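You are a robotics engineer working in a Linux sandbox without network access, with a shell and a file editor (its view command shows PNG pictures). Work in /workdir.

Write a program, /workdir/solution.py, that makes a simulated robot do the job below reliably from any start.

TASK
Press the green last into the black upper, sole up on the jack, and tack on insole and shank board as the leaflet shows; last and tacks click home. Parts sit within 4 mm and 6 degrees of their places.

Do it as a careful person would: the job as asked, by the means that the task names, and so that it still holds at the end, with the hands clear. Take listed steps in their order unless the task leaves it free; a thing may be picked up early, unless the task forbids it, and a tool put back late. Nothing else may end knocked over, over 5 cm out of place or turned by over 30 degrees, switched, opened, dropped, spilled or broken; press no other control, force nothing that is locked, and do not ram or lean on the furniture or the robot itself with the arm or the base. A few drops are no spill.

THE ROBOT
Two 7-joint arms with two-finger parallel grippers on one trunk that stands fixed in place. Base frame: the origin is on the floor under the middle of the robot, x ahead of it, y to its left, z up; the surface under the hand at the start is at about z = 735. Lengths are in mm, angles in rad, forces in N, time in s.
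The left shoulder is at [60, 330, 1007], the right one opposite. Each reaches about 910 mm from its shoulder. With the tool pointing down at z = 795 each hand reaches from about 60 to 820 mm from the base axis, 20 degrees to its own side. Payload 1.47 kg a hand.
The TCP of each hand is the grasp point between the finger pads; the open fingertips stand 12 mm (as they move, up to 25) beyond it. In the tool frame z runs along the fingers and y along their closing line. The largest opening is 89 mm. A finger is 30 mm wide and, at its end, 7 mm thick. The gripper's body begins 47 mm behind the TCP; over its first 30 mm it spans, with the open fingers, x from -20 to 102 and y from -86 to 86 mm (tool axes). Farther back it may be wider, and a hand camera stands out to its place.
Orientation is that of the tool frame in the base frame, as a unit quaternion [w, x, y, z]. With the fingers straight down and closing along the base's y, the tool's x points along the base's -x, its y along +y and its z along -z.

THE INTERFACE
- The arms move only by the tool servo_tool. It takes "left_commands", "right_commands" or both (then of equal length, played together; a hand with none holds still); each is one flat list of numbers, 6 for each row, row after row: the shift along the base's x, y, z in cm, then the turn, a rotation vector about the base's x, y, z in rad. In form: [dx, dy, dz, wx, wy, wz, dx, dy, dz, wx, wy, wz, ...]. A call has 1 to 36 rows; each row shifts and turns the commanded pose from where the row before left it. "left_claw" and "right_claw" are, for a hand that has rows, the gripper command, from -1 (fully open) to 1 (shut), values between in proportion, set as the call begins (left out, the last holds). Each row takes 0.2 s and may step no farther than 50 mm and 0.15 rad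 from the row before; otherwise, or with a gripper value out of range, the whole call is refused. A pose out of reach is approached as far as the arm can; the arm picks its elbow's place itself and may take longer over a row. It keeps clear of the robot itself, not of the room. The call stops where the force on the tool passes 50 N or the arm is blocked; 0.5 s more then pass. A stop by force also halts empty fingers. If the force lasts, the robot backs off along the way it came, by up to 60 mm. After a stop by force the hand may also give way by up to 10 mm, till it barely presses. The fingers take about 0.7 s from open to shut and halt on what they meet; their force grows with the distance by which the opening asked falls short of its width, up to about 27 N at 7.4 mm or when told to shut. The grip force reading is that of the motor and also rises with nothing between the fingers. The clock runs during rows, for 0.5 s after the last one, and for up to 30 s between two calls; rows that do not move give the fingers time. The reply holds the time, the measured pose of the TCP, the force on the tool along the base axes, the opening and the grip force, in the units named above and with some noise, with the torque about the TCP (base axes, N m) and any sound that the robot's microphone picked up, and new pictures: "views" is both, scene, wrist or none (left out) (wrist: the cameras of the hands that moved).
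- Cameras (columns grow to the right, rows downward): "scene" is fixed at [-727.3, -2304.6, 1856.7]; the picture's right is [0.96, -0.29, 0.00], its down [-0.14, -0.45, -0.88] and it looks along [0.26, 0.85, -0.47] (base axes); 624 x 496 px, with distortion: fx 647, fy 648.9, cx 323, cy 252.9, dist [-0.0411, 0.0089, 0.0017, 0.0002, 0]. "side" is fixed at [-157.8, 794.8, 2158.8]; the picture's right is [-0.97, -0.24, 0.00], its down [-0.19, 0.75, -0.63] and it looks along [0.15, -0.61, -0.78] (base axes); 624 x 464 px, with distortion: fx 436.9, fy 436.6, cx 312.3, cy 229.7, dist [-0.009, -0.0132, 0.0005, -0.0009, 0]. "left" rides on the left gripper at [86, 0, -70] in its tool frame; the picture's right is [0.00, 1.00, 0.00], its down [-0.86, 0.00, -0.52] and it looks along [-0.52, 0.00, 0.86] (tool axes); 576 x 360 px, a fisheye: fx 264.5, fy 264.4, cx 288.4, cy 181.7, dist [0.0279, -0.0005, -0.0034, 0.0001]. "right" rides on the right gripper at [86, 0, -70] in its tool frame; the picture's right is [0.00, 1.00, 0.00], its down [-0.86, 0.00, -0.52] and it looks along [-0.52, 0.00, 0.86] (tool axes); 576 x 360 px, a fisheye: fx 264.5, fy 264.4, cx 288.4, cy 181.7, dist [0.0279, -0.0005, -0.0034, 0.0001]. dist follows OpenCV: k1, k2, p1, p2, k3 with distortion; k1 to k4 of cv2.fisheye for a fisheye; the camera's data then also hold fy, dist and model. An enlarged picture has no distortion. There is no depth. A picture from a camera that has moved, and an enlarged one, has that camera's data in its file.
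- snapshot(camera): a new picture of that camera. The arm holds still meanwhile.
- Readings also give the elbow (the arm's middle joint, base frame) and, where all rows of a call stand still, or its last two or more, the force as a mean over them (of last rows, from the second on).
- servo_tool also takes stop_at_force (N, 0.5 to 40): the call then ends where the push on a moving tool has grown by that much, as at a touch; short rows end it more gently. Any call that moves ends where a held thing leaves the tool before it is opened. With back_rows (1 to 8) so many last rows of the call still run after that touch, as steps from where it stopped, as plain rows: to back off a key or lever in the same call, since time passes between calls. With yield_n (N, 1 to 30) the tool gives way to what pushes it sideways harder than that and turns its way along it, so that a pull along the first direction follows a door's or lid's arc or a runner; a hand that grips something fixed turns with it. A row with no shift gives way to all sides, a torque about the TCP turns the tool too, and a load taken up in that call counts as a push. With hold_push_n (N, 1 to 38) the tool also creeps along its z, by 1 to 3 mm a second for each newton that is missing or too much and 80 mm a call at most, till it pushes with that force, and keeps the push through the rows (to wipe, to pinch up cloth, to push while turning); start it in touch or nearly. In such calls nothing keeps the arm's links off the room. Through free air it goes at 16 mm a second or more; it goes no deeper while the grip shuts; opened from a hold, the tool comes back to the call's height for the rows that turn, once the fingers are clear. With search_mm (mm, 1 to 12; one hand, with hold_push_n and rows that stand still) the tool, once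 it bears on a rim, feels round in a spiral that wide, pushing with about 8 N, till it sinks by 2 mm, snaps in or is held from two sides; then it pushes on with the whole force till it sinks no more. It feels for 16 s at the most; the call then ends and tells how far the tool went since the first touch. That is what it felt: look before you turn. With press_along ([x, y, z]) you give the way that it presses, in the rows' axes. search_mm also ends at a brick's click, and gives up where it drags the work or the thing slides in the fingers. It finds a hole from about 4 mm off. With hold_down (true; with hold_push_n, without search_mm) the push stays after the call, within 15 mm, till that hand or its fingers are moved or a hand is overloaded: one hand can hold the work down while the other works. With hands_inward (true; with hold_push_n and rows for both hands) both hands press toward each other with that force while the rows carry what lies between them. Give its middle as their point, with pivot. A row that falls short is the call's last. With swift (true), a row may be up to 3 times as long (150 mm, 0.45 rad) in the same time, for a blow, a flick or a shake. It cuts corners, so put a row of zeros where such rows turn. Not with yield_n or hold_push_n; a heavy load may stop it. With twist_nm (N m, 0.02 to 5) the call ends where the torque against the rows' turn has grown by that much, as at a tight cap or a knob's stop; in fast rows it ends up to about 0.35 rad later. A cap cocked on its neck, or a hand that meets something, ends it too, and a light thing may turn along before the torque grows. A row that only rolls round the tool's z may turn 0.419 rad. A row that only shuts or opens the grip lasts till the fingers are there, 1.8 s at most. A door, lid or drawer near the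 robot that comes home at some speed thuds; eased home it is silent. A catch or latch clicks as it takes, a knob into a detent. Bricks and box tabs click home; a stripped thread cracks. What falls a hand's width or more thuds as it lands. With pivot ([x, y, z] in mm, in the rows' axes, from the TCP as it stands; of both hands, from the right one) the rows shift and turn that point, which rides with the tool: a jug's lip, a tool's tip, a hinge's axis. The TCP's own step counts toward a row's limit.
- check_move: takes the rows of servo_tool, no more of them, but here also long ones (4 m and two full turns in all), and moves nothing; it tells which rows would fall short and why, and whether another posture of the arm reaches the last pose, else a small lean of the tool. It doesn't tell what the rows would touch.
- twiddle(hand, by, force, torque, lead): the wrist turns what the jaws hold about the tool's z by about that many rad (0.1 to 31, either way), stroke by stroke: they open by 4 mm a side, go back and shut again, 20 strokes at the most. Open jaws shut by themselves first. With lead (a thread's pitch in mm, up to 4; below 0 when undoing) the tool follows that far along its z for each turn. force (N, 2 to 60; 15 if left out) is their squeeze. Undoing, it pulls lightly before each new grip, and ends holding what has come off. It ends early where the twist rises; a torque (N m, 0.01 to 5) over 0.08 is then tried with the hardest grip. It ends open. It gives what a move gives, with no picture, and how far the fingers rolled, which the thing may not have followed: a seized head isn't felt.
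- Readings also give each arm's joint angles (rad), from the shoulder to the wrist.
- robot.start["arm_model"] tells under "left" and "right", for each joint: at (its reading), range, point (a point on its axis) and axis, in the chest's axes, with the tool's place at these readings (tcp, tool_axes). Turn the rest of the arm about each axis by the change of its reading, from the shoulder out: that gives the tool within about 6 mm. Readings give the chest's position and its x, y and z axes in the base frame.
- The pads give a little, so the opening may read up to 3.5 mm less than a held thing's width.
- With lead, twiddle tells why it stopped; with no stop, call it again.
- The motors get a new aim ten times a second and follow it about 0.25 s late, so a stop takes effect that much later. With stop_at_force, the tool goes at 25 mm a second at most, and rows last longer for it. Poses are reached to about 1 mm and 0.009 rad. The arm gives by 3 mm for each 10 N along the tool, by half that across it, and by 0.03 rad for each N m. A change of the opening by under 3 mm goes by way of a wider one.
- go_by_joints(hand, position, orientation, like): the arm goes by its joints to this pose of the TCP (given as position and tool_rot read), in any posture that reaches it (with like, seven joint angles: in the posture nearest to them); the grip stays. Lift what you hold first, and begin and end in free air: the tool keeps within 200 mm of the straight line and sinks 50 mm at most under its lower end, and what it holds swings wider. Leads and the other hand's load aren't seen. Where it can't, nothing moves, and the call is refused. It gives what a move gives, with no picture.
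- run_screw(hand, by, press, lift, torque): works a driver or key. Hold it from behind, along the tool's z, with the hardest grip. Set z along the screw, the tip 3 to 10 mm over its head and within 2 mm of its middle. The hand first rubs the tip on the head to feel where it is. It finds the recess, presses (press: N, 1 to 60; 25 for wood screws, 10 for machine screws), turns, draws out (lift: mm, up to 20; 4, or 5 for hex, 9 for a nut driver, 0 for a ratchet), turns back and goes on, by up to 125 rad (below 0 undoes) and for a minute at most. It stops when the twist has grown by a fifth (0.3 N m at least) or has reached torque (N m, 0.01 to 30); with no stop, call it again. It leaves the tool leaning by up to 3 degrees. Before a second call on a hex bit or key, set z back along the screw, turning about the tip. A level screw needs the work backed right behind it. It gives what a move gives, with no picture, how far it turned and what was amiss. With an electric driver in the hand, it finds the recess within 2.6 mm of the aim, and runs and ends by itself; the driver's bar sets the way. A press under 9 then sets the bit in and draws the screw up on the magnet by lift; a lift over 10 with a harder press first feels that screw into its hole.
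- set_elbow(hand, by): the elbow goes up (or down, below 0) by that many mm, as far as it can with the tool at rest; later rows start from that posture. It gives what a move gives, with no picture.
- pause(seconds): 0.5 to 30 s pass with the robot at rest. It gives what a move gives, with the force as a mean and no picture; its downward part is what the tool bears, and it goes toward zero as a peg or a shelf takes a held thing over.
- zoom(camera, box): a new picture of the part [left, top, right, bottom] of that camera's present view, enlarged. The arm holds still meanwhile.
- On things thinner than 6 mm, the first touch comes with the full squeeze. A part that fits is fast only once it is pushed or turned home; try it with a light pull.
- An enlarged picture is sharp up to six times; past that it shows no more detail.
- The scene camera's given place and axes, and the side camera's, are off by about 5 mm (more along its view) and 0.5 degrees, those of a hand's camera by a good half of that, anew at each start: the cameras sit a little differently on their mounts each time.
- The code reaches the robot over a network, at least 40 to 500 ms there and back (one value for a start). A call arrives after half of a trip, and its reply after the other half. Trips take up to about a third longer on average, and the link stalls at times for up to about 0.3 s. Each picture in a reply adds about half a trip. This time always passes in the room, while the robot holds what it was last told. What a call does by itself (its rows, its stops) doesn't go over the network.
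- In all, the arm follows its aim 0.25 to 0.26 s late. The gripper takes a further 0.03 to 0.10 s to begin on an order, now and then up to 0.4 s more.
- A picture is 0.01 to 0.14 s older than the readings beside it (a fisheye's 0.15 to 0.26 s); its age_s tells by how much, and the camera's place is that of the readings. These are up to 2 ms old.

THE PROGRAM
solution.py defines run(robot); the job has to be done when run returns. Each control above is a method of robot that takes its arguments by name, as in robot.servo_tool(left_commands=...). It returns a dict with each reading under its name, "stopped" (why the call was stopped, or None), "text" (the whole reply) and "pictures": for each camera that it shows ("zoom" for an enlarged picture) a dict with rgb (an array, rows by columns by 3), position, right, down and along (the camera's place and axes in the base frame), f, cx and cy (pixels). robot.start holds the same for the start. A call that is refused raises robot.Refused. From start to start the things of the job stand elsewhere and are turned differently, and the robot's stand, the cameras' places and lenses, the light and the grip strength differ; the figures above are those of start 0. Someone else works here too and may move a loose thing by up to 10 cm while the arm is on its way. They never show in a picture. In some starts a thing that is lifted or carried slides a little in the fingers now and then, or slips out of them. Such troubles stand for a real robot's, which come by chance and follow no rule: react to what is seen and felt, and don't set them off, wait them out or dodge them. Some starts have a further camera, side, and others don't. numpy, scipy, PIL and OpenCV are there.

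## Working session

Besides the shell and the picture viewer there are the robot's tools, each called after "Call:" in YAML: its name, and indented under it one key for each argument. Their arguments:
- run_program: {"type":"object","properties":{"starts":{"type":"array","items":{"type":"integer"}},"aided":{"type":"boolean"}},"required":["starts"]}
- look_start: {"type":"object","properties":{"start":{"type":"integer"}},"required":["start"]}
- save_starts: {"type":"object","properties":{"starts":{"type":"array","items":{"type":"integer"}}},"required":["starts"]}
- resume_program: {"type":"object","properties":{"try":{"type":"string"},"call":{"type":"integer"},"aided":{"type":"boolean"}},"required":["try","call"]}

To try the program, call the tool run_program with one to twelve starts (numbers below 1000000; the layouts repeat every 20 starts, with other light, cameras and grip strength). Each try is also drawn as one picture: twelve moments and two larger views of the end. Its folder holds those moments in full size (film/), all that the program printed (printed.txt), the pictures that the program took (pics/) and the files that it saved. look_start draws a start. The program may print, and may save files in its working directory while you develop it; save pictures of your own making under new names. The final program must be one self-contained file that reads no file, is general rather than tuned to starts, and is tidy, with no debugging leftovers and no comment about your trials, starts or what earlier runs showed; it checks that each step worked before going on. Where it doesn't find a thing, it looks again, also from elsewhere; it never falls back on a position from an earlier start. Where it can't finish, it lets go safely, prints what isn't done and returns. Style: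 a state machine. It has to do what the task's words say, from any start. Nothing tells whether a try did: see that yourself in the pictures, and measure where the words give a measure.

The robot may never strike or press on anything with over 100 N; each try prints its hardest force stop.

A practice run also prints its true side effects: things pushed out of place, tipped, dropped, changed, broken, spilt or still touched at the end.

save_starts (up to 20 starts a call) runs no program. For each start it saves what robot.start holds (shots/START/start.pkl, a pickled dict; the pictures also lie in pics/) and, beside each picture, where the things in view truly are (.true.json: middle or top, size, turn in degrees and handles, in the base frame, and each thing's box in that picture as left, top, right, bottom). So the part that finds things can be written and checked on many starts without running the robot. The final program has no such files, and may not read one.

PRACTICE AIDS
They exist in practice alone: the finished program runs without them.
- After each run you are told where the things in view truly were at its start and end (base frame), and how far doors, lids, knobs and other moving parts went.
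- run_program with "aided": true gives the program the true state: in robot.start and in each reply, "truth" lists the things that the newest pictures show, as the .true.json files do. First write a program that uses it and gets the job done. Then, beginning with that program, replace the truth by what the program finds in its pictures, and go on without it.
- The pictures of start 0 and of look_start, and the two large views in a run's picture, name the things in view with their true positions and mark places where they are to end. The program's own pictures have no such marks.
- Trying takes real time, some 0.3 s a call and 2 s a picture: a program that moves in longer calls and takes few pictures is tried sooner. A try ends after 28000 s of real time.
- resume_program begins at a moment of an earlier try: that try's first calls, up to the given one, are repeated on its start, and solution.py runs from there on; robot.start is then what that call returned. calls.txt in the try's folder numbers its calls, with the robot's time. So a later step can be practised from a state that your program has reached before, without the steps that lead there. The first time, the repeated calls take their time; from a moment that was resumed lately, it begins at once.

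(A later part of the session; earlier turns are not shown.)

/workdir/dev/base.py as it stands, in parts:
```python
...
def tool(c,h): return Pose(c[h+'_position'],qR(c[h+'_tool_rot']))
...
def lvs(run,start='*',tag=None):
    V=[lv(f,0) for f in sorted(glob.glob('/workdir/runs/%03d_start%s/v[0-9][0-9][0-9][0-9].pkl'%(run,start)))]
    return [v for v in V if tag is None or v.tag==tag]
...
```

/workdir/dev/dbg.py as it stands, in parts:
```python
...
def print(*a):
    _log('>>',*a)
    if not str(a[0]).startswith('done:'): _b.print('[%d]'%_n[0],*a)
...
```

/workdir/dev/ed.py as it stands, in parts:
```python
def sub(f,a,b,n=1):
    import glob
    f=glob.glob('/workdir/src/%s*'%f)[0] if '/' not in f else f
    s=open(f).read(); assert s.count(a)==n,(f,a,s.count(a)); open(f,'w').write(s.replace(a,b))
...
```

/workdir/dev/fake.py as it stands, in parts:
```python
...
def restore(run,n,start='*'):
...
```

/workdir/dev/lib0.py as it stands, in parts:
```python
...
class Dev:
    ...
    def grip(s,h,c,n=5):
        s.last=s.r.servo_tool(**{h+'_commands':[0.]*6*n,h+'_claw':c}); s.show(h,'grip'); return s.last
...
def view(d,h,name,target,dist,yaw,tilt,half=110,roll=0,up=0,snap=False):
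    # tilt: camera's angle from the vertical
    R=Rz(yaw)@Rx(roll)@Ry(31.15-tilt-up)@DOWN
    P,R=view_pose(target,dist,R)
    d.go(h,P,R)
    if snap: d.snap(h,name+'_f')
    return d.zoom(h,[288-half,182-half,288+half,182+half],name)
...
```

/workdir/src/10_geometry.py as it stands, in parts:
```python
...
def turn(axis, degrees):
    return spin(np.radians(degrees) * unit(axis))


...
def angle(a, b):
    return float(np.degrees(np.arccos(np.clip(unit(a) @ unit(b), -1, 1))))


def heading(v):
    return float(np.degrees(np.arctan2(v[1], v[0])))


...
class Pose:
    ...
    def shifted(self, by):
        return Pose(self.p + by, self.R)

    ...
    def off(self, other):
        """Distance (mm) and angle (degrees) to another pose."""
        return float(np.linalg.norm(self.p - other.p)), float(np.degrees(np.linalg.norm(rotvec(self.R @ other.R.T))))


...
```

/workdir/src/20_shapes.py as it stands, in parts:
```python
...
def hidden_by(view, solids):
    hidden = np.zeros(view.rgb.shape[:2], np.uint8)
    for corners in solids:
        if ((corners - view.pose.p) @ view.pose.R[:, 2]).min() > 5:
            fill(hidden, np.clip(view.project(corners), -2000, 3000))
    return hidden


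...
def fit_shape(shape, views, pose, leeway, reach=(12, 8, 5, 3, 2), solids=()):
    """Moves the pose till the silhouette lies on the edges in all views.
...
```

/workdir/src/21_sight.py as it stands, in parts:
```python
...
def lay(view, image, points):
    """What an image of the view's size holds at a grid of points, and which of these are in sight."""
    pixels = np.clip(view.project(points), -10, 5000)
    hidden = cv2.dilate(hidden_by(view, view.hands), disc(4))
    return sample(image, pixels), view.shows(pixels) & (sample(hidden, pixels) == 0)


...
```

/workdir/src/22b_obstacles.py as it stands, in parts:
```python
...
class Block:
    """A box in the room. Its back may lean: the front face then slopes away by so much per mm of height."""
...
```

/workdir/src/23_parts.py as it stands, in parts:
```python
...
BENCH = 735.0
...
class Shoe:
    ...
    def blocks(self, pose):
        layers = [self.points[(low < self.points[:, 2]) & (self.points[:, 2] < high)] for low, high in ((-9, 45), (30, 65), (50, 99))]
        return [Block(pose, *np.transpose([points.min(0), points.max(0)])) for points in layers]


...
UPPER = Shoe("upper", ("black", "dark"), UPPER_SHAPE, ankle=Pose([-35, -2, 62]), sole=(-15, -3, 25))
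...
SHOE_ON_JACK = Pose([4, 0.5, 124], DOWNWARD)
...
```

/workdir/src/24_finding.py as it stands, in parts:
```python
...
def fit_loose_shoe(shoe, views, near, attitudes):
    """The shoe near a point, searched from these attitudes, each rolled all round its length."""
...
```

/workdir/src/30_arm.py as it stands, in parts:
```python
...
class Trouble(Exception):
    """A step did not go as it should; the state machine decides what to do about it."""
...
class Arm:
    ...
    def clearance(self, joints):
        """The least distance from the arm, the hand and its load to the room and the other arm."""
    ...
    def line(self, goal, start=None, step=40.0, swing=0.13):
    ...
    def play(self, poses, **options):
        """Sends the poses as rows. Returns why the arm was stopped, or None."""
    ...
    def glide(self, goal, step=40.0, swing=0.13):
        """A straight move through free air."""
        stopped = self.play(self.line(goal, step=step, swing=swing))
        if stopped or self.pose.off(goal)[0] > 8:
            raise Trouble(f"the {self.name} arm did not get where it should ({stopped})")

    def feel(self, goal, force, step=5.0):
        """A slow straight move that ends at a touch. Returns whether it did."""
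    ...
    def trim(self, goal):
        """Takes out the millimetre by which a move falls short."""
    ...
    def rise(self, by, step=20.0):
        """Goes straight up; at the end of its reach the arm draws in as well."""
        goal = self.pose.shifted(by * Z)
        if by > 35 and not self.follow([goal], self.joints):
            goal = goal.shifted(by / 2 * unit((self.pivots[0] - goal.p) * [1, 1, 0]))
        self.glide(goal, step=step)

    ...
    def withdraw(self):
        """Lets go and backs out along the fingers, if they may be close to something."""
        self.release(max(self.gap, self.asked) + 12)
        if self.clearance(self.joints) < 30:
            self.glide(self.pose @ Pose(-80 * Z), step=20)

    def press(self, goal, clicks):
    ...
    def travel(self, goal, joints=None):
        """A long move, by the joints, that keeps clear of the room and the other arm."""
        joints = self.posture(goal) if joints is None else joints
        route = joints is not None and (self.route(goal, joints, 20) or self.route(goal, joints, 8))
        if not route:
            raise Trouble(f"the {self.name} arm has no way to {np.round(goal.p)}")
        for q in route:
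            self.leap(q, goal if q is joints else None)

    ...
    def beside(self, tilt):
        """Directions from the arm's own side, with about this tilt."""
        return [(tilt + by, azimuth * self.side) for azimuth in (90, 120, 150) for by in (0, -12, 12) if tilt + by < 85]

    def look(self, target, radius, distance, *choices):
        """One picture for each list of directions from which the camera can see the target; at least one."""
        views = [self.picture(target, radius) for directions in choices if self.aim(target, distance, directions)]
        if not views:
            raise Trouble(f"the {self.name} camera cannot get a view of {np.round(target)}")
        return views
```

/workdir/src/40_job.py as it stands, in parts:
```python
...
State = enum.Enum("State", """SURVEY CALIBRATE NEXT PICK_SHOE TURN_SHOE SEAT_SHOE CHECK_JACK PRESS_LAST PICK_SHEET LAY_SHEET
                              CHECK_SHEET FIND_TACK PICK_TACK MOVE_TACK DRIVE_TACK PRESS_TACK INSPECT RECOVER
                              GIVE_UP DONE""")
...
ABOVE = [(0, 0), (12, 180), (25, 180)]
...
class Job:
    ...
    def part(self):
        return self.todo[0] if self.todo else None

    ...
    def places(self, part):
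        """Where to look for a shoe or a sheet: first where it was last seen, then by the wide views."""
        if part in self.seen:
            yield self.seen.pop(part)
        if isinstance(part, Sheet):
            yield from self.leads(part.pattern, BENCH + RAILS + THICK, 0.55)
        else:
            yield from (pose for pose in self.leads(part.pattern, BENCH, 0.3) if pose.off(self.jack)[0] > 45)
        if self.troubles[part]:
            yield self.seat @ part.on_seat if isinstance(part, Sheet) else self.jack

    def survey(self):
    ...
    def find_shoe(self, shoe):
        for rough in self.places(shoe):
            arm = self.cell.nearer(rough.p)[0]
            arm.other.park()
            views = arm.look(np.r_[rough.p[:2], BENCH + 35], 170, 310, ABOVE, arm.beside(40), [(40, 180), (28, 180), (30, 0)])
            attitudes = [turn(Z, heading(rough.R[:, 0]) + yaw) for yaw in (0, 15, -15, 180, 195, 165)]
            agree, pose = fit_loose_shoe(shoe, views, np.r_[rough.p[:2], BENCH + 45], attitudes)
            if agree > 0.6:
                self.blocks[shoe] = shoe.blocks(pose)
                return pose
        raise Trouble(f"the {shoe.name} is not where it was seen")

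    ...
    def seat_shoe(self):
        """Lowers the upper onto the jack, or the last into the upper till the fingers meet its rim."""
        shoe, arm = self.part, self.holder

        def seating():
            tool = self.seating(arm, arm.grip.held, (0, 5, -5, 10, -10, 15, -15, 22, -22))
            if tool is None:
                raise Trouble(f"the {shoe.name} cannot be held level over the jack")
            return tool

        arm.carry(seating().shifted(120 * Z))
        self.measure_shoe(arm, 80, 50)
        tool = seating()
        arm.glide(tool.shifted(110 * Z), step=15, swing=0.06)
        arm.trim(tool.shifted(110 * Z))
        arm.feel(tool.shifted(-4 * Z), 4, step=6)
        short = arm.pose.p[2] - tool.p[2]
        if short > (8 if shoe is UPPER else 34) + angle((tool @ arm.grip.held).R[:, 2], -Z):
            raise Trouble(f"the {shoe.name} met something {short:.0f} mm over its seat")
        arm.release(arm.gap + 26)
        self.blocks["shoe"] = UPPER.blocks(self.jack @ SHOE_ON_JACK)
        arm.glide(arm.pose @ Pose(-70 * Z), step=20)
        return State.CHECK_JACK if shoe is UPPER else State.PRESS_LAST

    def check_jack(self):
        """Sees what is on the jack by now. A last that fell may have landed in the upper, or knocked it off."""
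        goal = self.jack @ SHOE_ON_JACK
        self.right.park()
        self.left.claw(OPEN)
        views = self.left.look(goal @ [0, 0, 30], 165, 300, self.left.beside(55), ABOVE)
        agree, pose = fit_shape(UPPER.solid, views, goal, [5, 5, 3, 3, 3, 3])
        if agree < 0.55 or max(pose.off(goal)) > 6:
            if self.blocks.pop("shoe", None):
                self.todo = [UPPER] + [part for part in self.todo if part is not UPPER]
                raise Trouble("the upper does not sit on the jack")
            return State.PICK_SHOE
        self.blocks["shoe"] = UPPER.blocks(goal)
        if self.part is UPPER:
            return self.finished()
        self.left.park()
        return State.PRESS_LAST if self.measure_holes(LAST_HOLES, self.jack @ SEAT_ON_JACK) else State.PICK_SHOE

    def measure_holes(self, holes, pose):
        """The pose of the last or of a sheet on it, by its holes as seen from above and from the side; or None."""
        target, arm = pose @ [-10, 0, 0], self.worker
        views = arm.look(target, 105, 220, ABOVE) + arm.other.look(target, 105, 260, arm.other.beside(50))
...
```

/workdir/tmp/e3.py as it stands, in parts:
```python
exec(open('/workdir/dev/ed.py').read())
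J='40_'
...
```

```bash
cd /workdir && for s in 3 7; do echo == $s; grep -n -A60 "practice drop at" runs/030_start$s/log.txt | cut -c1-210 | head -64; done
```

```text
== 3
24:>> SEAT_SHOE: the right arm was stopped on its way (practice drop at [543.  16. 973.])
25-104 t284 RECOVER upper
26-105 t285 CHECK_JACK upper
27-   [112] fit_shape 0.38 mid [557.8   8.  822.2] [559.1   7.3 858.9] r[2.3 3.3 3.5]
28-   truth moulded upper [567.0, 22.0, 830.0] 1.0 10
29-112 t298 PICK_SHOE upper
30-   [143] fit_shape 0.20 mid [492.7 367.2 607.3] [490.9 384.2 574.8] r[  -6.1   40.9 -174.1]
31-   [143] fit_shape 0.31 mid [522.4 385.8 680.4] [522.4 350.  671.9] r[-75.4  -1.7  -0. ]
32-   [150] go_by_joints was refused: it found no way there; nothing moved [0.7, -1.0, 0.49, 2.96, 0.34, 0.7, 1.77] [1.22, 0.45, 0.6, 1.75, -0.65, 1.82, -2.53]
33-   [151] go_by_joints was refused: it found no way there; nothing moved [0.95, -0.28, 0.55, 2.35, -0.15, 1.26, -0.38] [1.22, 0.45, 0.6, 1.75, -0.65, 1.82, -2.53]
34-   [152] go_by_joints was refused: it found no way there; nothing moved [1.05, 0.09, 0.62, 2.05, -0.4, 1.54, -1.46] [1.22, 0.45, 0.6, 1.75, -0.65, 1.82, -2.53]
35-   [155] fit_shape 0.26 mid [285.2  45.9 698.3] [312.7  56.7 676.4] r[-22.5 -54.1  84.8]
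36-   [155] fit_shape 0.29 mid [285.6  -4.4 713. ] [311.6  -5.7 738.9] r[38.5 34.4 89. ]
37-   [165] fit_shape 0.28 mid [363.8 463.  693.7] [396.8 467.8 678. ] r[-45.7 -54.9  87.5]
38-   [165] fit_shape 0.22 mid [383.  469.4 706.5] [382.8 465.9 669.9] r[ -4.6  -5.8 -85.9]
39-   [175] fit_shape 0.21 mid [582.2   8.  809.3] [585.7 -28.5 810.9] r[-90.7 -12.9  -1.8]
40-   [175] fit_shape 0.51 mid [565.1  33.8 847.2] [571.8  30.3 883.1] r[ 6.2 11.9 -6. ]
41-   [179] stopped (left hand): the arm was blocked (hand on something outside); the commanded pose is now the measured one
42-   truth moulded upper [567.0, 22.0, 830.0] 1.0 10
43->> PICK_SHOE: the left arm was stopped on its way (stopped (left hand): the arm was blocked (hand on something outside); the commanded pose is now the measured one)
44-179 t496 RECOVER upper
45-179 t496 CHECK_JACK upper
46-   [185] fit_shape 0.37 mid [557.9   7.5 821.8] [559.2   6.9 858.6] r[2.2 3.2 3.2]
47-   truth moulded upper [567.0, 22.0, 830.0] 1.0 10
48-185 t505 PICK_SHOE upper
49-   [215] fit_shape 0.17 mid [543.6 370.8 626.8] [543.3 389.6 595.2] r[   0.6   43.8 -166.2]
50-   [215] fit_shape 0.32 mid [584.9 397.9 724.6] [586.  368.3 746.4] r[  -0.6   79.7 -161.2]
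51-   [224] fit_shape 0.16 mid [521.9 372.7 612.4] [519.3 387.5 578.8] r[  8.6 -35.1 176.2]
52-   [224] fit_shape 0.11 mid [540.8 391.7 610.6] [545.  358.2 625.2] r[ -24.3 -136.4  -84.7]
53-   [234] fit_shape 0.32 mid [573.1  31.3 841.5] [571.5  -5.2 836.7] r[-81.2   3.7   1.9]
54-   [234] fit_shape 0.25 mid [569.1   7.7 812.3] [575.6  17.3 847.2] r[ 12.3  25.7 170.3]
55-   [245] fit_shape 0.42 mid [566.6  23.2 833.7] [560.8  59.3 830.1] r[83.7 16.1 -5.4]
56-   [245] fit_shape 0.33 mid [572.2  28.3 850.6] [571.9  -7.4 841.6] r[-74.7  -0.4   0.8]
57-   truth moulded upper [567.0, 22.0, 830.0] 1.0 10
58->> PICK_SHOE: the upper is not where it was seen
59-245 t675 RECOVER upper
60-245 t675 GIVE_UP upper
61->> not done: upper, last, insole, shank board, waist tack, heel tack, toe tack
== 7
25:>> SEAT_SHOE: the right arm was stopped on its way (practice drop at [442. 255. 972.])
26-105 t278 RECOVER upper
27-106 t279 CHECK_JACK upper
28-   [113] fit_shape 0.27 mid [455.  203.  823.3] [457.8 204.  859.9] r[-0.4  5.5 -0.4]
29-   truth moulded upper [463.0, 349.0, 773.0] -14.0 74
30-113 t289 PICK_SHOE upper
31-   [144] fit_shape 0.87 mid [463.3 350.6 776. ] [470.8 385.4 785.1] r[104.6 -14.7  -7.4]
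32-   [144] fit_shape 0.40 mid [465.6 372.6 781.4] [463.  341.6 761.8] r[-56.8  -1.8  -9.3]
33-   [147] fit_shape 0.95 mid [463.9 350.1 776. ] [471.2 384.9 785.1] r[104.7 -14.7  -7.2]
34-   [149] take left [484.8 347.  786.7] gap 14.2 asked 0.0
35-   truth moulded upper [463.0, 349.0, 773.0] -14.0 74
36-150 t380 TURN_SHOE upper
37-   [151] carried in 1 calls [0.2, -0.3, 0.2, 2.6, -0.3, 0.9, 0.3] room 46
38-   [153] carried in 2 calls [-0.3, 0.1, -0.2, 2.6, 1.2, 1.8, 2.0] room 105
39-   [159] fit_shape 0.22 mid [393.6 208.5 969.7] [ 396.2  205.8 1006.2] r[  -4.2    4.7 -178.6]
40-   [159] fit_shape 0.25 mid [411.9 211.7 967.4] [ 412.4  210.8 1004.2] r[   0.9    0.3 -177.2]
41-   [159] fit_shape 0.85 mid [408.  195.  992.4] [ 401.7  225.8 1011.5] r[   7.1  -82.7 -143.4]
42-   [159] fit_shape 0.32 mid [ 397.9  214.6 1009.5] [395.4 186.8 985.6] r[ -10.   -75.9 -161.1]
43-   truth moulded upper [408.0, 194.0, 991.0] -165.0 59
44-160 t443 SEAT_SHOE upper
45-   [162] carried in 2 calls [0.3, 0.0, 0.3, 2.1, -0.6, 1.2, 0.8] room 92
46-   [169] fit_shape 0.88 mid [459.6 202.8 941.8] [458.6 204.6 978.5] r[-1.7 -0.3 -0.8]
47-   [169] fit_shape 0.88 mid [459.6 202.8 941.8] [458.6 204.6 978.5] r[-1.7 -0.3 -0.8]
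48-   truth moulded upper [460.0, 206.0, 939.0] 0.0 1
49->> SEAT_SHOE: the upper met something 35 mm over its seat
50-175 t480 RECOVER upper
51-178 t487 SEAT_SHOE upper
52-   [179] carried in 1 calls [0.3, 0.1, 0.3, 2.1, -0.7, 1.2, 0.8] room 93
53-   [186] fit_shape 0.87 mid [460.  203.6 942.6] [459.3 203.6 979.4] r[1.2 0.2 0.8]
54-   [186] fit_shape 0.87 mid [460.  203.6 942.6] [459.3 203.6 979.4] r[1.2 0.2 0.8]
55-   truth moulded upper [460.0, 207.0, 940.0] 0.0 1
56->> SEAT_SHOE: the upper met something 14 mm over its seat
57-192 t515 RECOVER upper
58-192 t515 GIVE_UP upper
59->> not done: upper, last, insole, shank board, waist tack, heel tack, toe tack
60-   [194] touch [576.1 312.  796.8]
```

```bash
cd /workdir && grep -h -A5 "SEAT_SHOE upper" runs/027_start{7,17,12,13}/log.txt | cut -c1-160; grep -h -A14 "SEAT_SHOE upper" runs/030_start{8,11,17}/log.txt | grep -v carried | cut -c1-160 | head -60; sed -n 170,176p runs/030_start7/calls.txt | cut -c1-260; cat dev/vs.py
```

```text
99 t249 SEAT_SHOE upper
   [100] carried in 1 calls [1.1, 0.7, -0.2, 1.0, 0.1, 1.4, 0.9] room 47
   [106] fit_shape 0.87 mid [461.  206.4 942.8] [460.3 206.9 979.5] r[0.3 0.2 0. ]
   [106] fit_shape 0.87 mid [461.  206.4 942.8] [460.3 206.9 979.5] r[0.3 0.2 0. ]
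   [111] touch [443.3 208.5 854.6]
   truth moulded upper [462.0, 205.0, 940.0] -1.0 1
--
103 t266 SEAT_SHOE upper
   [104] carried in 1 calls [1.1, 0.6, -0.1, 1.2, 0.1, 1.3, 1.0] room 33
   [110] fit_shape 0.85 mid [409.8 206.9 941.8] [409.2 207.9 978.6] r[-0.3  0.2  0.4]
   [110] fit_shape 0.85 mid [409.8 206.9 941.8] [409.2 207.9 978.6] r[-0.3  0.2  0.4]
   [113] touch [392.5 209.2 855.4]
   truth moulded upper [411.0, 206.0, 939.0] 0.0 1
--
100 t250 SEAT_SHOE upper
   [101] carried in 1 calls [0.5, 0.1, 0.3, 1.9, -0.1, 1.1, 0.9] room 92
   [107] fit_shape 0.86 mid [410.2  55.7 940.6] [409.8  56.5 977.3] r[-0.2  0.8  0.7]
   [107] fit_shape 0.86 mid [410.1  55.7 940.6] [409.8  56.6 977.3] r[-0.2  0.8  0.8]
   [110] touch [391.5  59.8 854.3]
   truth moulded upper [411.0, 55.0, 938.0] 0.0 1
--
98 t248 SEAT_SHOE upper
   [99] carried in 1 calls [0.9, 0.4, 0.0, 1.5, -0.0, 1.2, 1.0] room 84
   [105] fit_shape 0.90 mid [409.1 156.7 942. ] [407.4 157.7 978.7] r[-0.4 -1.3 -0.2]
   [105] fit_shape 0.90 mid [409.  156.7 942. ] [407.4 157.7 978.7] r[-0.4 -1.3 -0.2]
   [108] touch [396.3 158.2 860.3]
   truth moulded upper [410.0, 155.0, 939.0] -1.0 1
104 t299 SEAT_SHOE upper
   [106]  heard: thud
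   truth moulded upper [405.0, 346.0, 965.0] 0.0 90
>> SEAT_SHOE: the right arm was stopped on its way (practice drop at [391. 260. 972.])
108 t307 RECOVER upper
109 t308 CHECK_JACK upper
   [116] fit_shape 0.29 mid [409.3 207.4 818.8] [407.4 206.1 855.5] r[ 3.2 -1.6  3. ]
   truth moulded upper [424.0, 295.0, 769.0] -4.0 36
116 t320 PICK_SHOE upper
   [147] fit_shape 0.89 mid [423.6 294.5 771.2] [431.7 315.4 800.3] r[-33.6  15.4   1.3]
   [147] fit_shape 0.35 mid [428.3 309.7 797.6] [422.8 296.5 763.7] r[-20.1   7.2  -1.6]
   [150] fit_shape 0.86 mid [424.8 295.5 771.2] [432.8 316.4 800.4] r[-33.6  15.3   1.7]
   [152] take left [415.5 316.2 799.2] gap 76.2 asked 0.0
   truth moulded upper [424.0, 295.0, 769.0] -4.0 36
153 t417 SEAT_SHOE upper
   [160] fit_shape 0.85 mid [409.2 202.2 942.3] [408.6 201.8 979.1] r[ 1.7  0.3 -0.2]
   [160] fit_shape 0.85 mid [409.2 202.2 942.3] [408.6 201.8 979.1] r[ 1.7  0.3 -0.2]
   [165] touch [393.7 210.8 855.5]
   truth moulded upper [410.0, 205.0, 940.0] 0.0 2
167 t446 CHECK_JACK upper
   [174] fit_shape 0.76 mid [412.8 204.4 821.8] [411.2 205.4 858.5] r[-0.4 -1.2  1.3]
>> done: upper
   truth moulded upper [413.0, 206.0, 820.0] 1.0 1
174 t459 PICK_SHOE last
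   [183] fit_shape 0.81 mid [388.  461.2 777.6] [386.9 461.7 734.5] r[ 0.9 -0.4 -2.1]
   [183] fit_shape 0.46 mid [386.9 452.6 728.3] [386.1 464.6 769.7] r[-15.8   0.5  -2.7]
   [186] fit_shape 0.94 mid [388.4 461.9 777.7] [387.2 462.4 734.6] r[ 0.8 -0.3 -1.9]
   [188] take left [359.6 462.2 796.3] gap 56.7 asked 0.0
--
100 t295 SEAT_SHOE upper
   [102]  heard: thud
   truth moulded upper [555.0, 146.0, 966.0] -1.0 90
>> SEAT_SHOE: the right arm was stopped on its way (practice drop at [544.  16. 974.])
104 t306 RECOVER upper
105 t307 CHECK_JACK upper
   [112] fit_shape 0.71 mid [565.8   4.6 823.4] [564.2   6.6 860.1] r[-2.1 -1.2  0.5]
>> done: upper
   truth moulded upper [566.0, 6.0, 821.0] 0.0 3
112 t322 PICK_SHOE last
   [144] fit_shape 0.77 mid [529.9 266.5 777.2] [529.1 267.4 734.1] r[ 1.4 -0.9 -4.1]
   [144] fit_shape 0.29 mid [524.7 265.7 745.7] [532.9 263.4 788. ] r[ 3.2 13.  -2.7]
   [147] fit_shape 0.91 mid [531.5 266.9 777.3] [530.8 267.8 734.2] r[ 1.4 -0.9 -4.4]
   [149] take left [501.6 269.1 795.3] gap 56.4 asked 0.0
   truth tack-holed last [531.0, 267.0, 777.0] -4.0 180
--
105 t293 SEAT_SHOE upper
   [107]  heard: thud
   truth moulded upper [409.0, 346.0, 963.0] -1.0 91
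>> SEAT_SHOE: the right arm was stopped on its way (practice drop at [393. 267. 971.])
109 t301 RECOVER upper
110 t302 CHECK_JACK upper
   [117] fit_shape 0.27 mid [404.1 202.9 824.4] [407.  204.6 861. ] r[-1.5  5.8  0.1]
   truth moulded upper [421.0, 336.0, 773.0] -10.0 74
117 t314 PICK_SHOE upper
   [148] fit_shape 0.89 mid [420.2 337.7 775.7] [424.5 373.  784.9] r[105.2 -10.4  -3.4]
   [148] fit_shape 0.30 mid [421.2 359.6 771.7] [422.2 324.2 761.7] r[-72.8  -7.4  -4.7]
   [151] fit_shape 0.96 mid [421.7 337.3 775.7] [426.1 372.7 784.9] r[105.2 -10.6  -3.5]
   [153] take left [442.8 335.1 785.5] gap 11.0 asked 0.0
   truth moulded upper [421.0, 336.0, 773.0] -10.0 74
154 t407 TURN_SHOE upper
170 471.9 s servo_tool
171 472.7 s servo_tool
172 473.4 s servo_tool
173 474.2 s servo_tool
174 479.1 s servo_tool
175 479.9 s servo_tool
176 481.9 s servo_tool
# vs.py run[:start[:tag]] cols scale [n ...|a-b]
exec(open('/workdir/dev/base.py').read())
r=sys.argv[1].split(':'); V=lvs(int(r[0]),*r[1:]); sel=[]
for a in sys.argv[4:]:
    a=[int(x) for x in a.split('-')]; sel+=range(a[0],a[-1]+1)
if sel: V=[v for v in V if v.n in sel]
grid([lab(gam(v.rgb,.8),'%d %s'%(v.n,v.arm[0])) for v in V],int(sys.argv[2]),float(sys.argv[3]))
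```

```bash
cd /workdir && grep -n -A42 "^def match_shoe" src/24_finding.py; sed -n '/^def fit_shape/,/^def /p' src/20_shapes.py; cat dev/t_loose2.py; python dev/vs.py 30:3 4 0.45 106-112 166-175 235-245
```

```text
179:def match_shoe(shoe, view, poses, leeway):
180-    """Shifts each pose across the view to where the shoe's paint best fills its silhouette. Gives scores and poses."""
181-    matches = []
182-    for pose in poses:
183-        middle = pose @ shoe.solid.middle
184-        scale = view.scale(middle) / 4
185-        mask, pad = shoe.solid.mask(view, pose, 4), int(leeway * scale)
186-        ring = cv2.dilate(mask, disc(10 * scale)) - mask
187-        kernel = np.float32(mask / (2 * mask.sum() + 1) - ring / (2 * ring.sum() + 1))
188-        _, score, _, at = cv2.minMaxLoc(cv2.matchTemplate(np.pad(shoe_share(shoe, view), pad), kernel, cv2.TM_CCORR))
189-        found = view.on_plane(view.project(middle) + 4 * (np.array(at) - pad), middle, view.pose.R[:, 2])
190-        matches.append((score, pose.shifted(found - middle)))
191-    return matches
192-
193-
194-def fit_loose_shoe(shoe, views, near, attitudes):
195-    """The shoe near a point, searched from these attitudes, each rolled all round its length."""
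196-    middle = shoe.solid.middle
197-
198-    def best(count, poses, leeway):
199-        if len(views) > 1:
200-            matches = zip(*(match_shoe(shoe, view, poses, leeway) for view in views))
201-            pixels = [[view.project(pose @ middle) for view, (_, pose) in zip(views, match)] for match in matches]
202-            poses = [pose.shifted(triangulate(views, at) - pose @ middle) for pose, at in zip(poses, pixels)]
203-        scores, kept = np.sum([[score for score, _ in match_shoe(shoe, view, poses, 3)] for view in views], axis=0), []
204-        for i in np.argsort(-scores):
205-            if len(kept) < count and all(poses[i].off(other)[1] > 35 for other in kept):
206-                kept.append(poses[i])
207-        return kept
208-
209-    turns = [R @ turn(X, roll) for R in attitudes for roll in range(0, 360, 30)]
210-    poses = best(8, [Pose(near - R @ middle, R) for R in turns], 70)
211-    for count, by in ((6, 14), (4, 14), (3, 7), (3, 7)):
212-        steps = [Pose(middle, spin(np.radians(by) * axis)) @ Pose(-middle) for axis in (0 * X, X, -X, Y, -Y, Z, -Z)]
213-        poses = best(count, [pose @ step for pose in poses for step in steps], 12)
214-    return max((fit_shape(shoe.solid, views, pose, [15, 15, 15, 10, 10, 10]) for pose in poses[:2]), key=first)
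def fit_shape(shape, views, pose, leeway, reach=(12, 8, 5, 3, 2), solids=()):
    """Moves the pose till the silhouette lies on the edges in all views.

    The leeway says how far the pose is expected to move along and about the base's axes (mm, degrees).
    Returns the share of the visible silhouette that lies on an edge, and the pose.
    """
    leeway = np.array(leeway, float) * np.r_[np.ones(3), np.full(3, np.pi / 180)]
    hidden = [hidden_by(view, list(solids) + view.hands) for view in views]
    start, step, agree = pose, np.zeros(6), 0.0
    for reach_mm in reach:
        likes = [None] * len(views)
        for _ in range(2):
            matches = [match_outline(shape, v, pose, h, reach_mm, k) for v, h, k in zip(views, hidden, likes)]
            likes = [m[4] for m in matches]
            weight = np.concatenate([m[3] for m in matches])
            if weight.sum() < 10:
                return 0.0, pose

            def misses(step):
                moved = start.nudged(step)
                return np.concatenate([
                    ((v.project(moved @ shape.points[i]) - edge) * normal).sum(1) / v.scale(moved.p)
                    for v, (i, normal, edge, _, _) in zip(views, matches)])

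            for _ in range(4):
                miss = misses(step)
                J = np.column_stack([(misses(step + 1e-4 * e) - miss) / 1e-4 for e in np.eye(6)])
                w = 0.3 * weight / (1 + (miss / (0.1 + reach_mm / 3)) ** 2) ** 2
                step = step - np.linalg.solve(J.T * w @ J + np.diag(leeway**-2), J.T * w @ miss + step / leeway**2)
            pose = start.nudged(step)
            agree = float(np.mean((np.abs(misses(step)) < 0.75 * reach_mm) & (weight > 0.2)))
    return agree, pose

exec(open('/workdir/dev/base.py').read())
import time,re
def episodes(run):
    for d in sorted(glob.glob('/workdir/runs/%03d_start*'%run)):
        s=int(d.split('start')[1]); L=open(d+'/log.txt').read()
        st=re.findall(r'^(\d+) t\d+ (\w+) (.*)$',L,re.M)+[(9999,'','')]
        V=lvs(run,s,'PICK_SHOE')
        for (a,n,part),(b,_,_) in zip(st,st[1:]):
            v=[x for x in V if int(a)<x.n<=int(b)]
            if n=='PICK_SHOE' and len(v)>6:
                wide=[x for x in v if x.f<330]; close=[x for x in v if x.f>=330]
                yield s,int(a),(UPPER if part=='upper' else LAST),wide,close
NM={UPPER:'moulded upper',LAST:'tack-holed last'}
if __name__=='__main__':
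  for run in map(int,sys.argv[1:]):
    done=set()
    for s,a,shoe,wide,close in episodes(run):
        t=close[-1].truth[NM[shoe]][0]; c=np.array(t['centre'])
        if (s,tuple(c)) in done or c[2]<700: continue
        done.add((s,tuple(c)))
        job=Job.__new__(Job); job.views=wide
        leads=job.leads(shoe.pattern,BENCH,0.3); k=min(range(len(leads)),key=lambda i:np.linalg.norm((leads[i].p-c)[:2]))
        v=[x for x in close if np.linalg.norm(x.on_plane(x.centre,c)-c)<110][:3]
        t0=time.time(); ag,p=fit_loose_shoe(shoe,v,np.r_[leads[k].p[:2],BENCH+45],[turn(Z,heading(leads[k].R[:,0])+y) for y in(0,15,-15,180,195,165)])
        print(run,s,a,shoe.name,c,t['yaw'],t['tilt'],'lead %d/%d'%(k,len(leads)),(leads[k].p-c)[:2].round(),round(heading(leads[k].R[:,0])),'| %.2f'%ag,(p@shoe.solid.middle-c).round(),round(angle(p.R[:,2],-Z)),'%.0fs'%(time.time()-t0))
```

View /workdir/tmp/m.png

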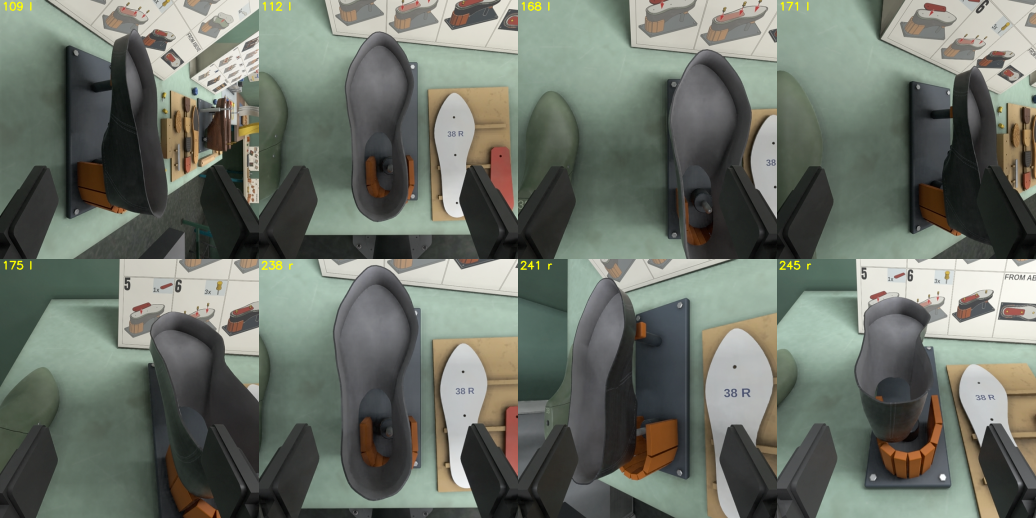

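```bash
cd /workdir && cat > dev/t_jack.py <<'E'
exec(open('/workdir/dev/fake.py').read())
import time
for run,s in ((30,3),(30,7),(30,11),(30,17),(30,8),(28,1),(28,3),(28,2),(28,0)):
    V=lvs(run,s,'CHECK_JACK')
    if not V: continue
    n=sorted(int(f[-8:-4]) for f in glob.glob('runs/%03d_start%d/s0*.bin'%(run,s)))[3]
    job=restore(run,n,s); goal=job.jack@SHOE_ON_JACK
    pairs=[(a,b) for a,b in zip(V,V[1:]) if b.n-a.n<6][:3]
    for views in pairs:
        t0=time.time()
        fits=[fit_shape(UPPER.solid,views,goal.shifted(np.array(sh)),[8,8,8,6,6,6]) for sh in ((0,0,0),(0,15,10),(0,-15,10),(15,0,10),(-15,0,10))]
        a,p=max(fits,key=first)
        print(run,s,views[0].n,[round(f[0],2) for f in fits],(p@UPPER.solid.middle).round(),np.round(p.off(goal),1),views[1].truth['moulded upper'][0]['centre'],views[1].truth['moulded upper'][0]['tilt'],'%.1fs'%(time.time()-t0))
E
python dev/t_jack.py
```

```text
30 3 109 [0.39, 0.85, 0.25, 0.45, 0.23] [566.  22. 833.] [20.6 10.1] [567.0, 22.0, 830.0] 10 8.2s
30 3 182 [0.38, 0.85, 0.24, 0.4, 0.37] [567.  22. 833.] [20.6 10.2] [567.0, 22.0, 830.0] 10 7.3s
30 7 110 [0.31, 0.25, 0.28, 0.38, 0.26] [482. 198. 834.] [28.   5.5] [463.0, 349.0, 773.0] 74 7.7s
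30 11 109 [0.72, 0.72, 0.35, 0.72, 0.56] [566.   5. 823.] [5.2 2.6] [566.0, 6.0, 821.0] 3 8.1s
30 11 173 [0.75, 0.77, 0.29, 0.73, 0.53] [566.   5. 823.] [5.2 2.5] [566.0, 6.0, 821.0] 3 8.8s
30 11 176 [0.81, 0.89, 0.69, 0.81, 0.71] [566.   4. 825.] [7.  4.9] [566.0, 6.0, 821.0] 3 8.8s
30 17 114 [0.28, 0.2, 0.31, 0.33, 0.29] [431. 198. 832.] [26.3  4.9] [421.0, 336.0, 773.0] 74 9.0s
30 17 184 [0.7, 0.69, 0.43, 0.7, 0.69] [410. 205. 822.] [0.6 1.1] [409.0, 206.0, 820.0] 1 8.1s
30 17 225 [0.73, 0.45, 0.42, 0.74, 0.75] [409. 206. 822.] [1.5 0.9] [409.0, 206.0, 820.0] 1 8.4s
30 8 113 [0.33, 0.2, 0.33, 0.37, 0.29] [432. 198. 832.] [28.   7.3] [424.0, 295.0, 769.0] 36 7.7s
30 8 171 [0.75, 0.75, 0.28, 0.75, 0.77] [412. 205. 823.] [1.7 2. ] [413.0, 206.0, 820.0] 1 7.7s
30 8 199 [0.75, 0.77, 0.31, 0.73, 0.53] [413. 205. 822.] [2.5 1.9] [413.0, 206.0, 820.0] 1 8.4s
28 1 97 [0.2, 0.2, 0.28, 0.31, 0.31] [544.  52. 824.] [12.6  7.8] [506.0, 163.0, 779.0] 173 8.0s
28 1 168 [0.76, 0.75, 0.35, 0.73, 0.74] [560.  55. 822.] [0.9 1.6] [559.0, 55.0, 820.0] 0 7.7s
28 1 208 [0.75, 0.74, 0.36, 0.75, 0.74] [559.  55. 823.] [1.4 1.8] [559.0, 55.0, 820.0] 0 8.3s
28 3 109 [0.28, 0.25, 0.32, 0.31, 0.26] [559.  -3. 836.] [15.8  5. ] [546.0, 118.0, 769.0] 36 7.8s
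28 3 148 [0.26, 0.26, 0.33, 0.35, 0.29] [579.  -2. 828.] [26.1  7.4] [546.0, 118.0, 769.0] 36 7.2s
28 3 186 [0.31, 0.27, 0.34, 0.33, 0.26] [563.  -3. 835.] [16.1  4.5] [546.0, 118.0, 769.0] 36 8.3s
28 2 108 [0.29, 0.21, 0.32, 0.37, 0.24] [430. 149. 833.] [26.1  5.5] [425.0, 236.0, 769.0] 42 9.3s
28 2 188 [0.78, 0.79, 0.37, 0.77, 0.76] [411. 155. 823.] [0.7 1.4] [410.0, 156.0, 820.0] 1 7.5s
28 2 214 [0.78, 0.77, 0.29, 0.77, 0.6] [411. 154. 821.] [1.7 3. ] [410.0, 156.0, 820.0] 1 7.2s
28 0 144 [0.73, 0.74, 0.52, 0.74, 0.74] [659. 104. 822.] [2.3 1.4] [660.0, 105.0, 820.0] 1 7.0s
```

```bash
cd /workdir && cat dev/ed.py && cat > tmp/e1.py <<'E'
exec(open('/workdir/dev/ed.py').read())
sub('40','''        agree, pose = fit_shape(UPPER.solid, views, goal, [5, 5, 3, 3, 3, 3])
        if agree < 0.55 or max(pose.off(goal)) > 6:
            if self.blocks.pop("shoe", None):
                self.todo = [UPPER] + [part for part in self.todo if part is not UPPER]
                raise Trouble("the upper does not sit on the jack")
            return State.PICK_SHOE
''','''        agree, pose = fit_shape(UPPER.solid, views, goal, [5, 5, 3, 3, 3, 3])
        if agree < 0.55:
            perched = (goal.shifted(15 * way + 10 * Z) for way in (X, -X, Y, -Y))
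            agree, pose = max((fit_shape(UPPER.solid, views, guess, [8, 8, 8, 6, 6, 6]) for guess in perched), key=first)
        if agree < 0.55 or max(pose.off(goal)) > 6:
            self.blocks[UPPER] = self.blocks.get(UPPER, []) + [Block(self.jack, (-150, 150), (-70, 70), (0, 150))]
            self.seen.update({UPPER: pose} if agree > 0.55 else {})
            if self.blocks.pop("shoe", None):
                self.todo = [UPPER] + [part for part in self.todo if part is not UPPER]
                print("the upper does not sit on the jack")
                self.troubles[UPPER] += 1
                self.views = []
            return State.PICK_SHOE
        self.blocks.pop(UPPER, None)
''')
sub('40','''            views = arm.look(np.r_[rough.p[:2], BENCH + 35], 170, 310, ABOVE, arm.beside(40), [(40, 180), (28, 180), (30, 0)])
            attitudes = [turn(Z, heading(rough.R[:, 0]) + yaw) for yaw in (0, 15, -15, 180, 195, 165)]
            agree, pose = fit_loose_shoe(shoe, views, np.r_[rough.p[:2], BENCH + 45], attitudes)
            if agree > 0.6:
''','''            near = np.r_[rough.p[:2], max(BENCH + 40, rough.p[2] - 40)]
            views = arm.look(near, 170, 310, ABOVE, arm.beside(40), [(40, 180), (28, 180), (30, 0)])
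            attitudes = [turn(Z, heading(rough.R[:, 0]) + yaw) for yaw in (0, 15, -15, 180, 195, 165)]
            fits = fit_loose_shoe(shoe, views, near, attitudes), fit_shape(shoe.solid, views, rough, [8, 8, 8, 6, 6, 6])
            agree, pose = max(fits, key=first)
            if agree > 0.6:
''')
sub('40','''            yield self.seat @ part.on_seat if isinstance(part, Sheet) else self.jack
''','''            yield self.seat @ part.on_seat if isinstance(part, Sheet) else self.jack @ SHOE_ON_JACK
''')
sub('40','''        arm.trim(tool.shifted(110 * Z))
        arm.feel(tool.shifted(-4 * Z), 4, step=6)
        short = arm.pose.p[2] - tool.p[2]
        if short > (8 if shoe is UPPER else 34) + angle((tool @ arm.grip.held).R[:, 2], -Z):
            raise Trouble(f"the {shoe.name} met something {short:.0f} mm over its seat")
''','''        allowed = (8 if shoe is UPPER else 34) + angle((tool @ arm.grip.held).R[:, 2], -Z)
        for aside in (0 * Y, -arm.side * Y, arm.side * Y, X, -X):
            arm.trim(tool.shifted(3.5 * aside + (arm.pose.p[2] - tool.p[2]) * Z))
            arm.feel(tool.shifted(3.5 * aside - 4 * Z), 4, step=6)
            short = arm.pose.p[2] - tool.p[2]
            if short < allowed:
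                break
            arm.rise(8)
        else:
            raise Trouble(f"the {shoe.name} met something {short:.0f} mm over its seat")
''')
sub('30','''        if self.clearance(self.joints) < 30:
            self.glide(self.pose @ Pose(-80 * Z), step=20)
''','''        if self.clearance(self.joints) < 30:
            self.play(self.line(self.pose @ Pose(-80 * Z), step=20))
''')
sub('30','''        route = joints is not None and (self.route(goal, joints, 20) or self.route(goal, joints, 8))
''','''        free = joints is not None and self.clearance(joints) > -4
        route = free and (self.route(goal, joints, 20) or self.route(goal, joints, 8))
''')
sub('20',''', reach=(12, 8, 5, 3, 2), solids=()):''',''', reach=(12, 8, 5, 3, 2)):''')
sub('20','''hidden_by(view, list(solids) + view.hands)''','''hidden_by(view, view.hands)''')
E
python tmp/e1.py; grep -n "solids=" src/*.py; grep -n "hidden_by" src/*.py; sed -n '/^def sight_holes/,/^def fit_mount/p' src/21_sight.py;  sed -n '/^class Pattern/,/^def /p' src/21_sight.py
```

```text
def sub(f,a,b,n=1):
    import glob
    f=glob.glob('/workdir/src/%s*'%f)[0] if '/' not in f else f
    s=open(f).read(); assert s.count(a)==n,(f,a,s.count(a)); open(f,'w').write(s.replace(a,b))
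def cut(f,a,b,new=''):
    "replace from a up to (not including) b"
    import glob
    f=glob.glob('/workdir/src/%s*'%f)[0]; s=open(f).read(); assert s.count(a)==1,(a,s.count(a)); i=s.index(a); j=s.index(b,i); open(f,'w').write(s[:i]+new+s[j:])
src/20_shapes.py:99:def hidden_by(view, solids):
src/20_shapes.py:131:    hidden = [hidden_by(view, view.hands) for view in views]
src/21_sight.py:49:    hidden = cv2.dilate(hidden_by(view, view.hands), disc(4))
src/21_sight.py:141:            if pixel is not None and not hidden_by(view, view.hands)[int(pixel[1]), int(pixel[0])]]
src/24_finding.py:175:    share = (2 * paint(view, *shoe.paints) - 1) * (1 - hidden_by(view, view.hands))
def sight_holes(views, pose, holes, leeway):
    found = [(view, hole, find_hole(view, pose @ hole, leeway)) for view in views for hole in holes]
    return [(view, hole, pixel) for view, hole, pixel in found
            if pixel is not None and not hidden_by(view, view.hands)[int(pixel[1]), int(pixel[0])]]


def fit_holes(sightings, pose, least, rise, tilt):
    """The pose that fits the sighted holes, or at least so many of them; or None.

    It may rise (mm) and tilt (degrees) by about so much.
    """
    leeway = np.r_[10, 10, rise, np.radians([tilt, tilt, 10])]
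    for count in range(len(sightings), least - 1, -1):
        fits = []
        for some in itertools.combinations(sightings, count):
            fit = pose.nudged(solve(lambda step: hole_misses(some, pose.nudged(step)), leeway, 0.25))
            fits.append((np.abs(hole_misses(some, fit)).max(), fit))
        miss, fit = min(fits, key=first)
        if miss < (1.2 if count == len(sightings) else 0.8):
            return fit
    return None


def fit_mount(sightings, poses):
class Pattern:
    """How a thing looks from above. Each layer has its paints, its height and the outlines that it fills."""

    def __init__(self, *layers):
        self.layers = layers
        self.reach = max(np.linalg.norm(o, axis=1).max() for _, _, outlines in layers for o in outlines) + 12

    @functools.lru_cache(maxsize=None)
    def kernels(self, grain):
        half, kernels = int(self.reach / grain) + 1, []
        for _, _, outlines in self.layers:
            mask = np.zeros((4 * (2 * half + 1),) * 2, np.uint8)
            for outline in outlines:
                cv2.fillPoly(mask, [np.round((np.array(outline)[:, ::-1] / grain + half) * 4 + 1.5).astype(np.int32)], 1)
            ring = cv2.dilate(mask, disc(4 * max(8 / grain, 3))) - mask
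            kernel = (mask / mask.sum() - ring / ring.sum()).astype(np.float32) * 8
            kernels.append(cv2.resize(kernel, (2 * half + 1,) * 2, interpolation=cv2.INTER_AREA))
        return kernels

    def best(self, view, near, span, grain, yaws):
        points = level_grid(near, span + self.reach, grain)
        plans = []
        for paints, height, _ in self.layers:
            image = cv2.GaussianBlur(paint(view, *paints), (0, 0), 0.1 + 0.4 * grain * view.scale(near))
            share, seen = lay(view, image, points + height * Z)
            plans.append(np.float32((2 * share - 1) * seen))
        allowed = np.linalg.norm(points - near, axis=-1) <= span
        found = -1.0, None
        for yaw in yaws:
            score = 0
            for plan, kernel in zip(plans, self.kernels(grain)):
                turned = cv2.warpAffine(kernel, cv2.getRotationMatrix2D((len(kernel) // 2,) * 2, yaw, 1), kernel.shape)
                score = score + cv2.filter2D(plan, -1, turned, borderType=cv2.BORDER_CONSTANT) / len(plans)
            score = np.where(allowed, score, -1)
            if score.max() > found[0]:
                found = float(score.max()), Pose(points[np.unravel_index(score.argmax(), score.shape)], turn(Z, yaw))
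        return found

    def search(self, view, near, span, yaw=0.0, swing=180.0):
        """The best match (0 to 1) and its pose, at the level of the point near and within span of it."""
        score, pose = self.best(view, near, span, 4.0, yaw + np.arange(-swing, swing + 1, 6.0))
        if score < 0.25:
            return score, pose
        return self.best(view, pose.p, 7, 1.0, heading(pose.R[:, 0]) + np.arange(-4, 4.1, 1.0))


def find_hole(view, point, leeway=3.0, radius=2.0):
```

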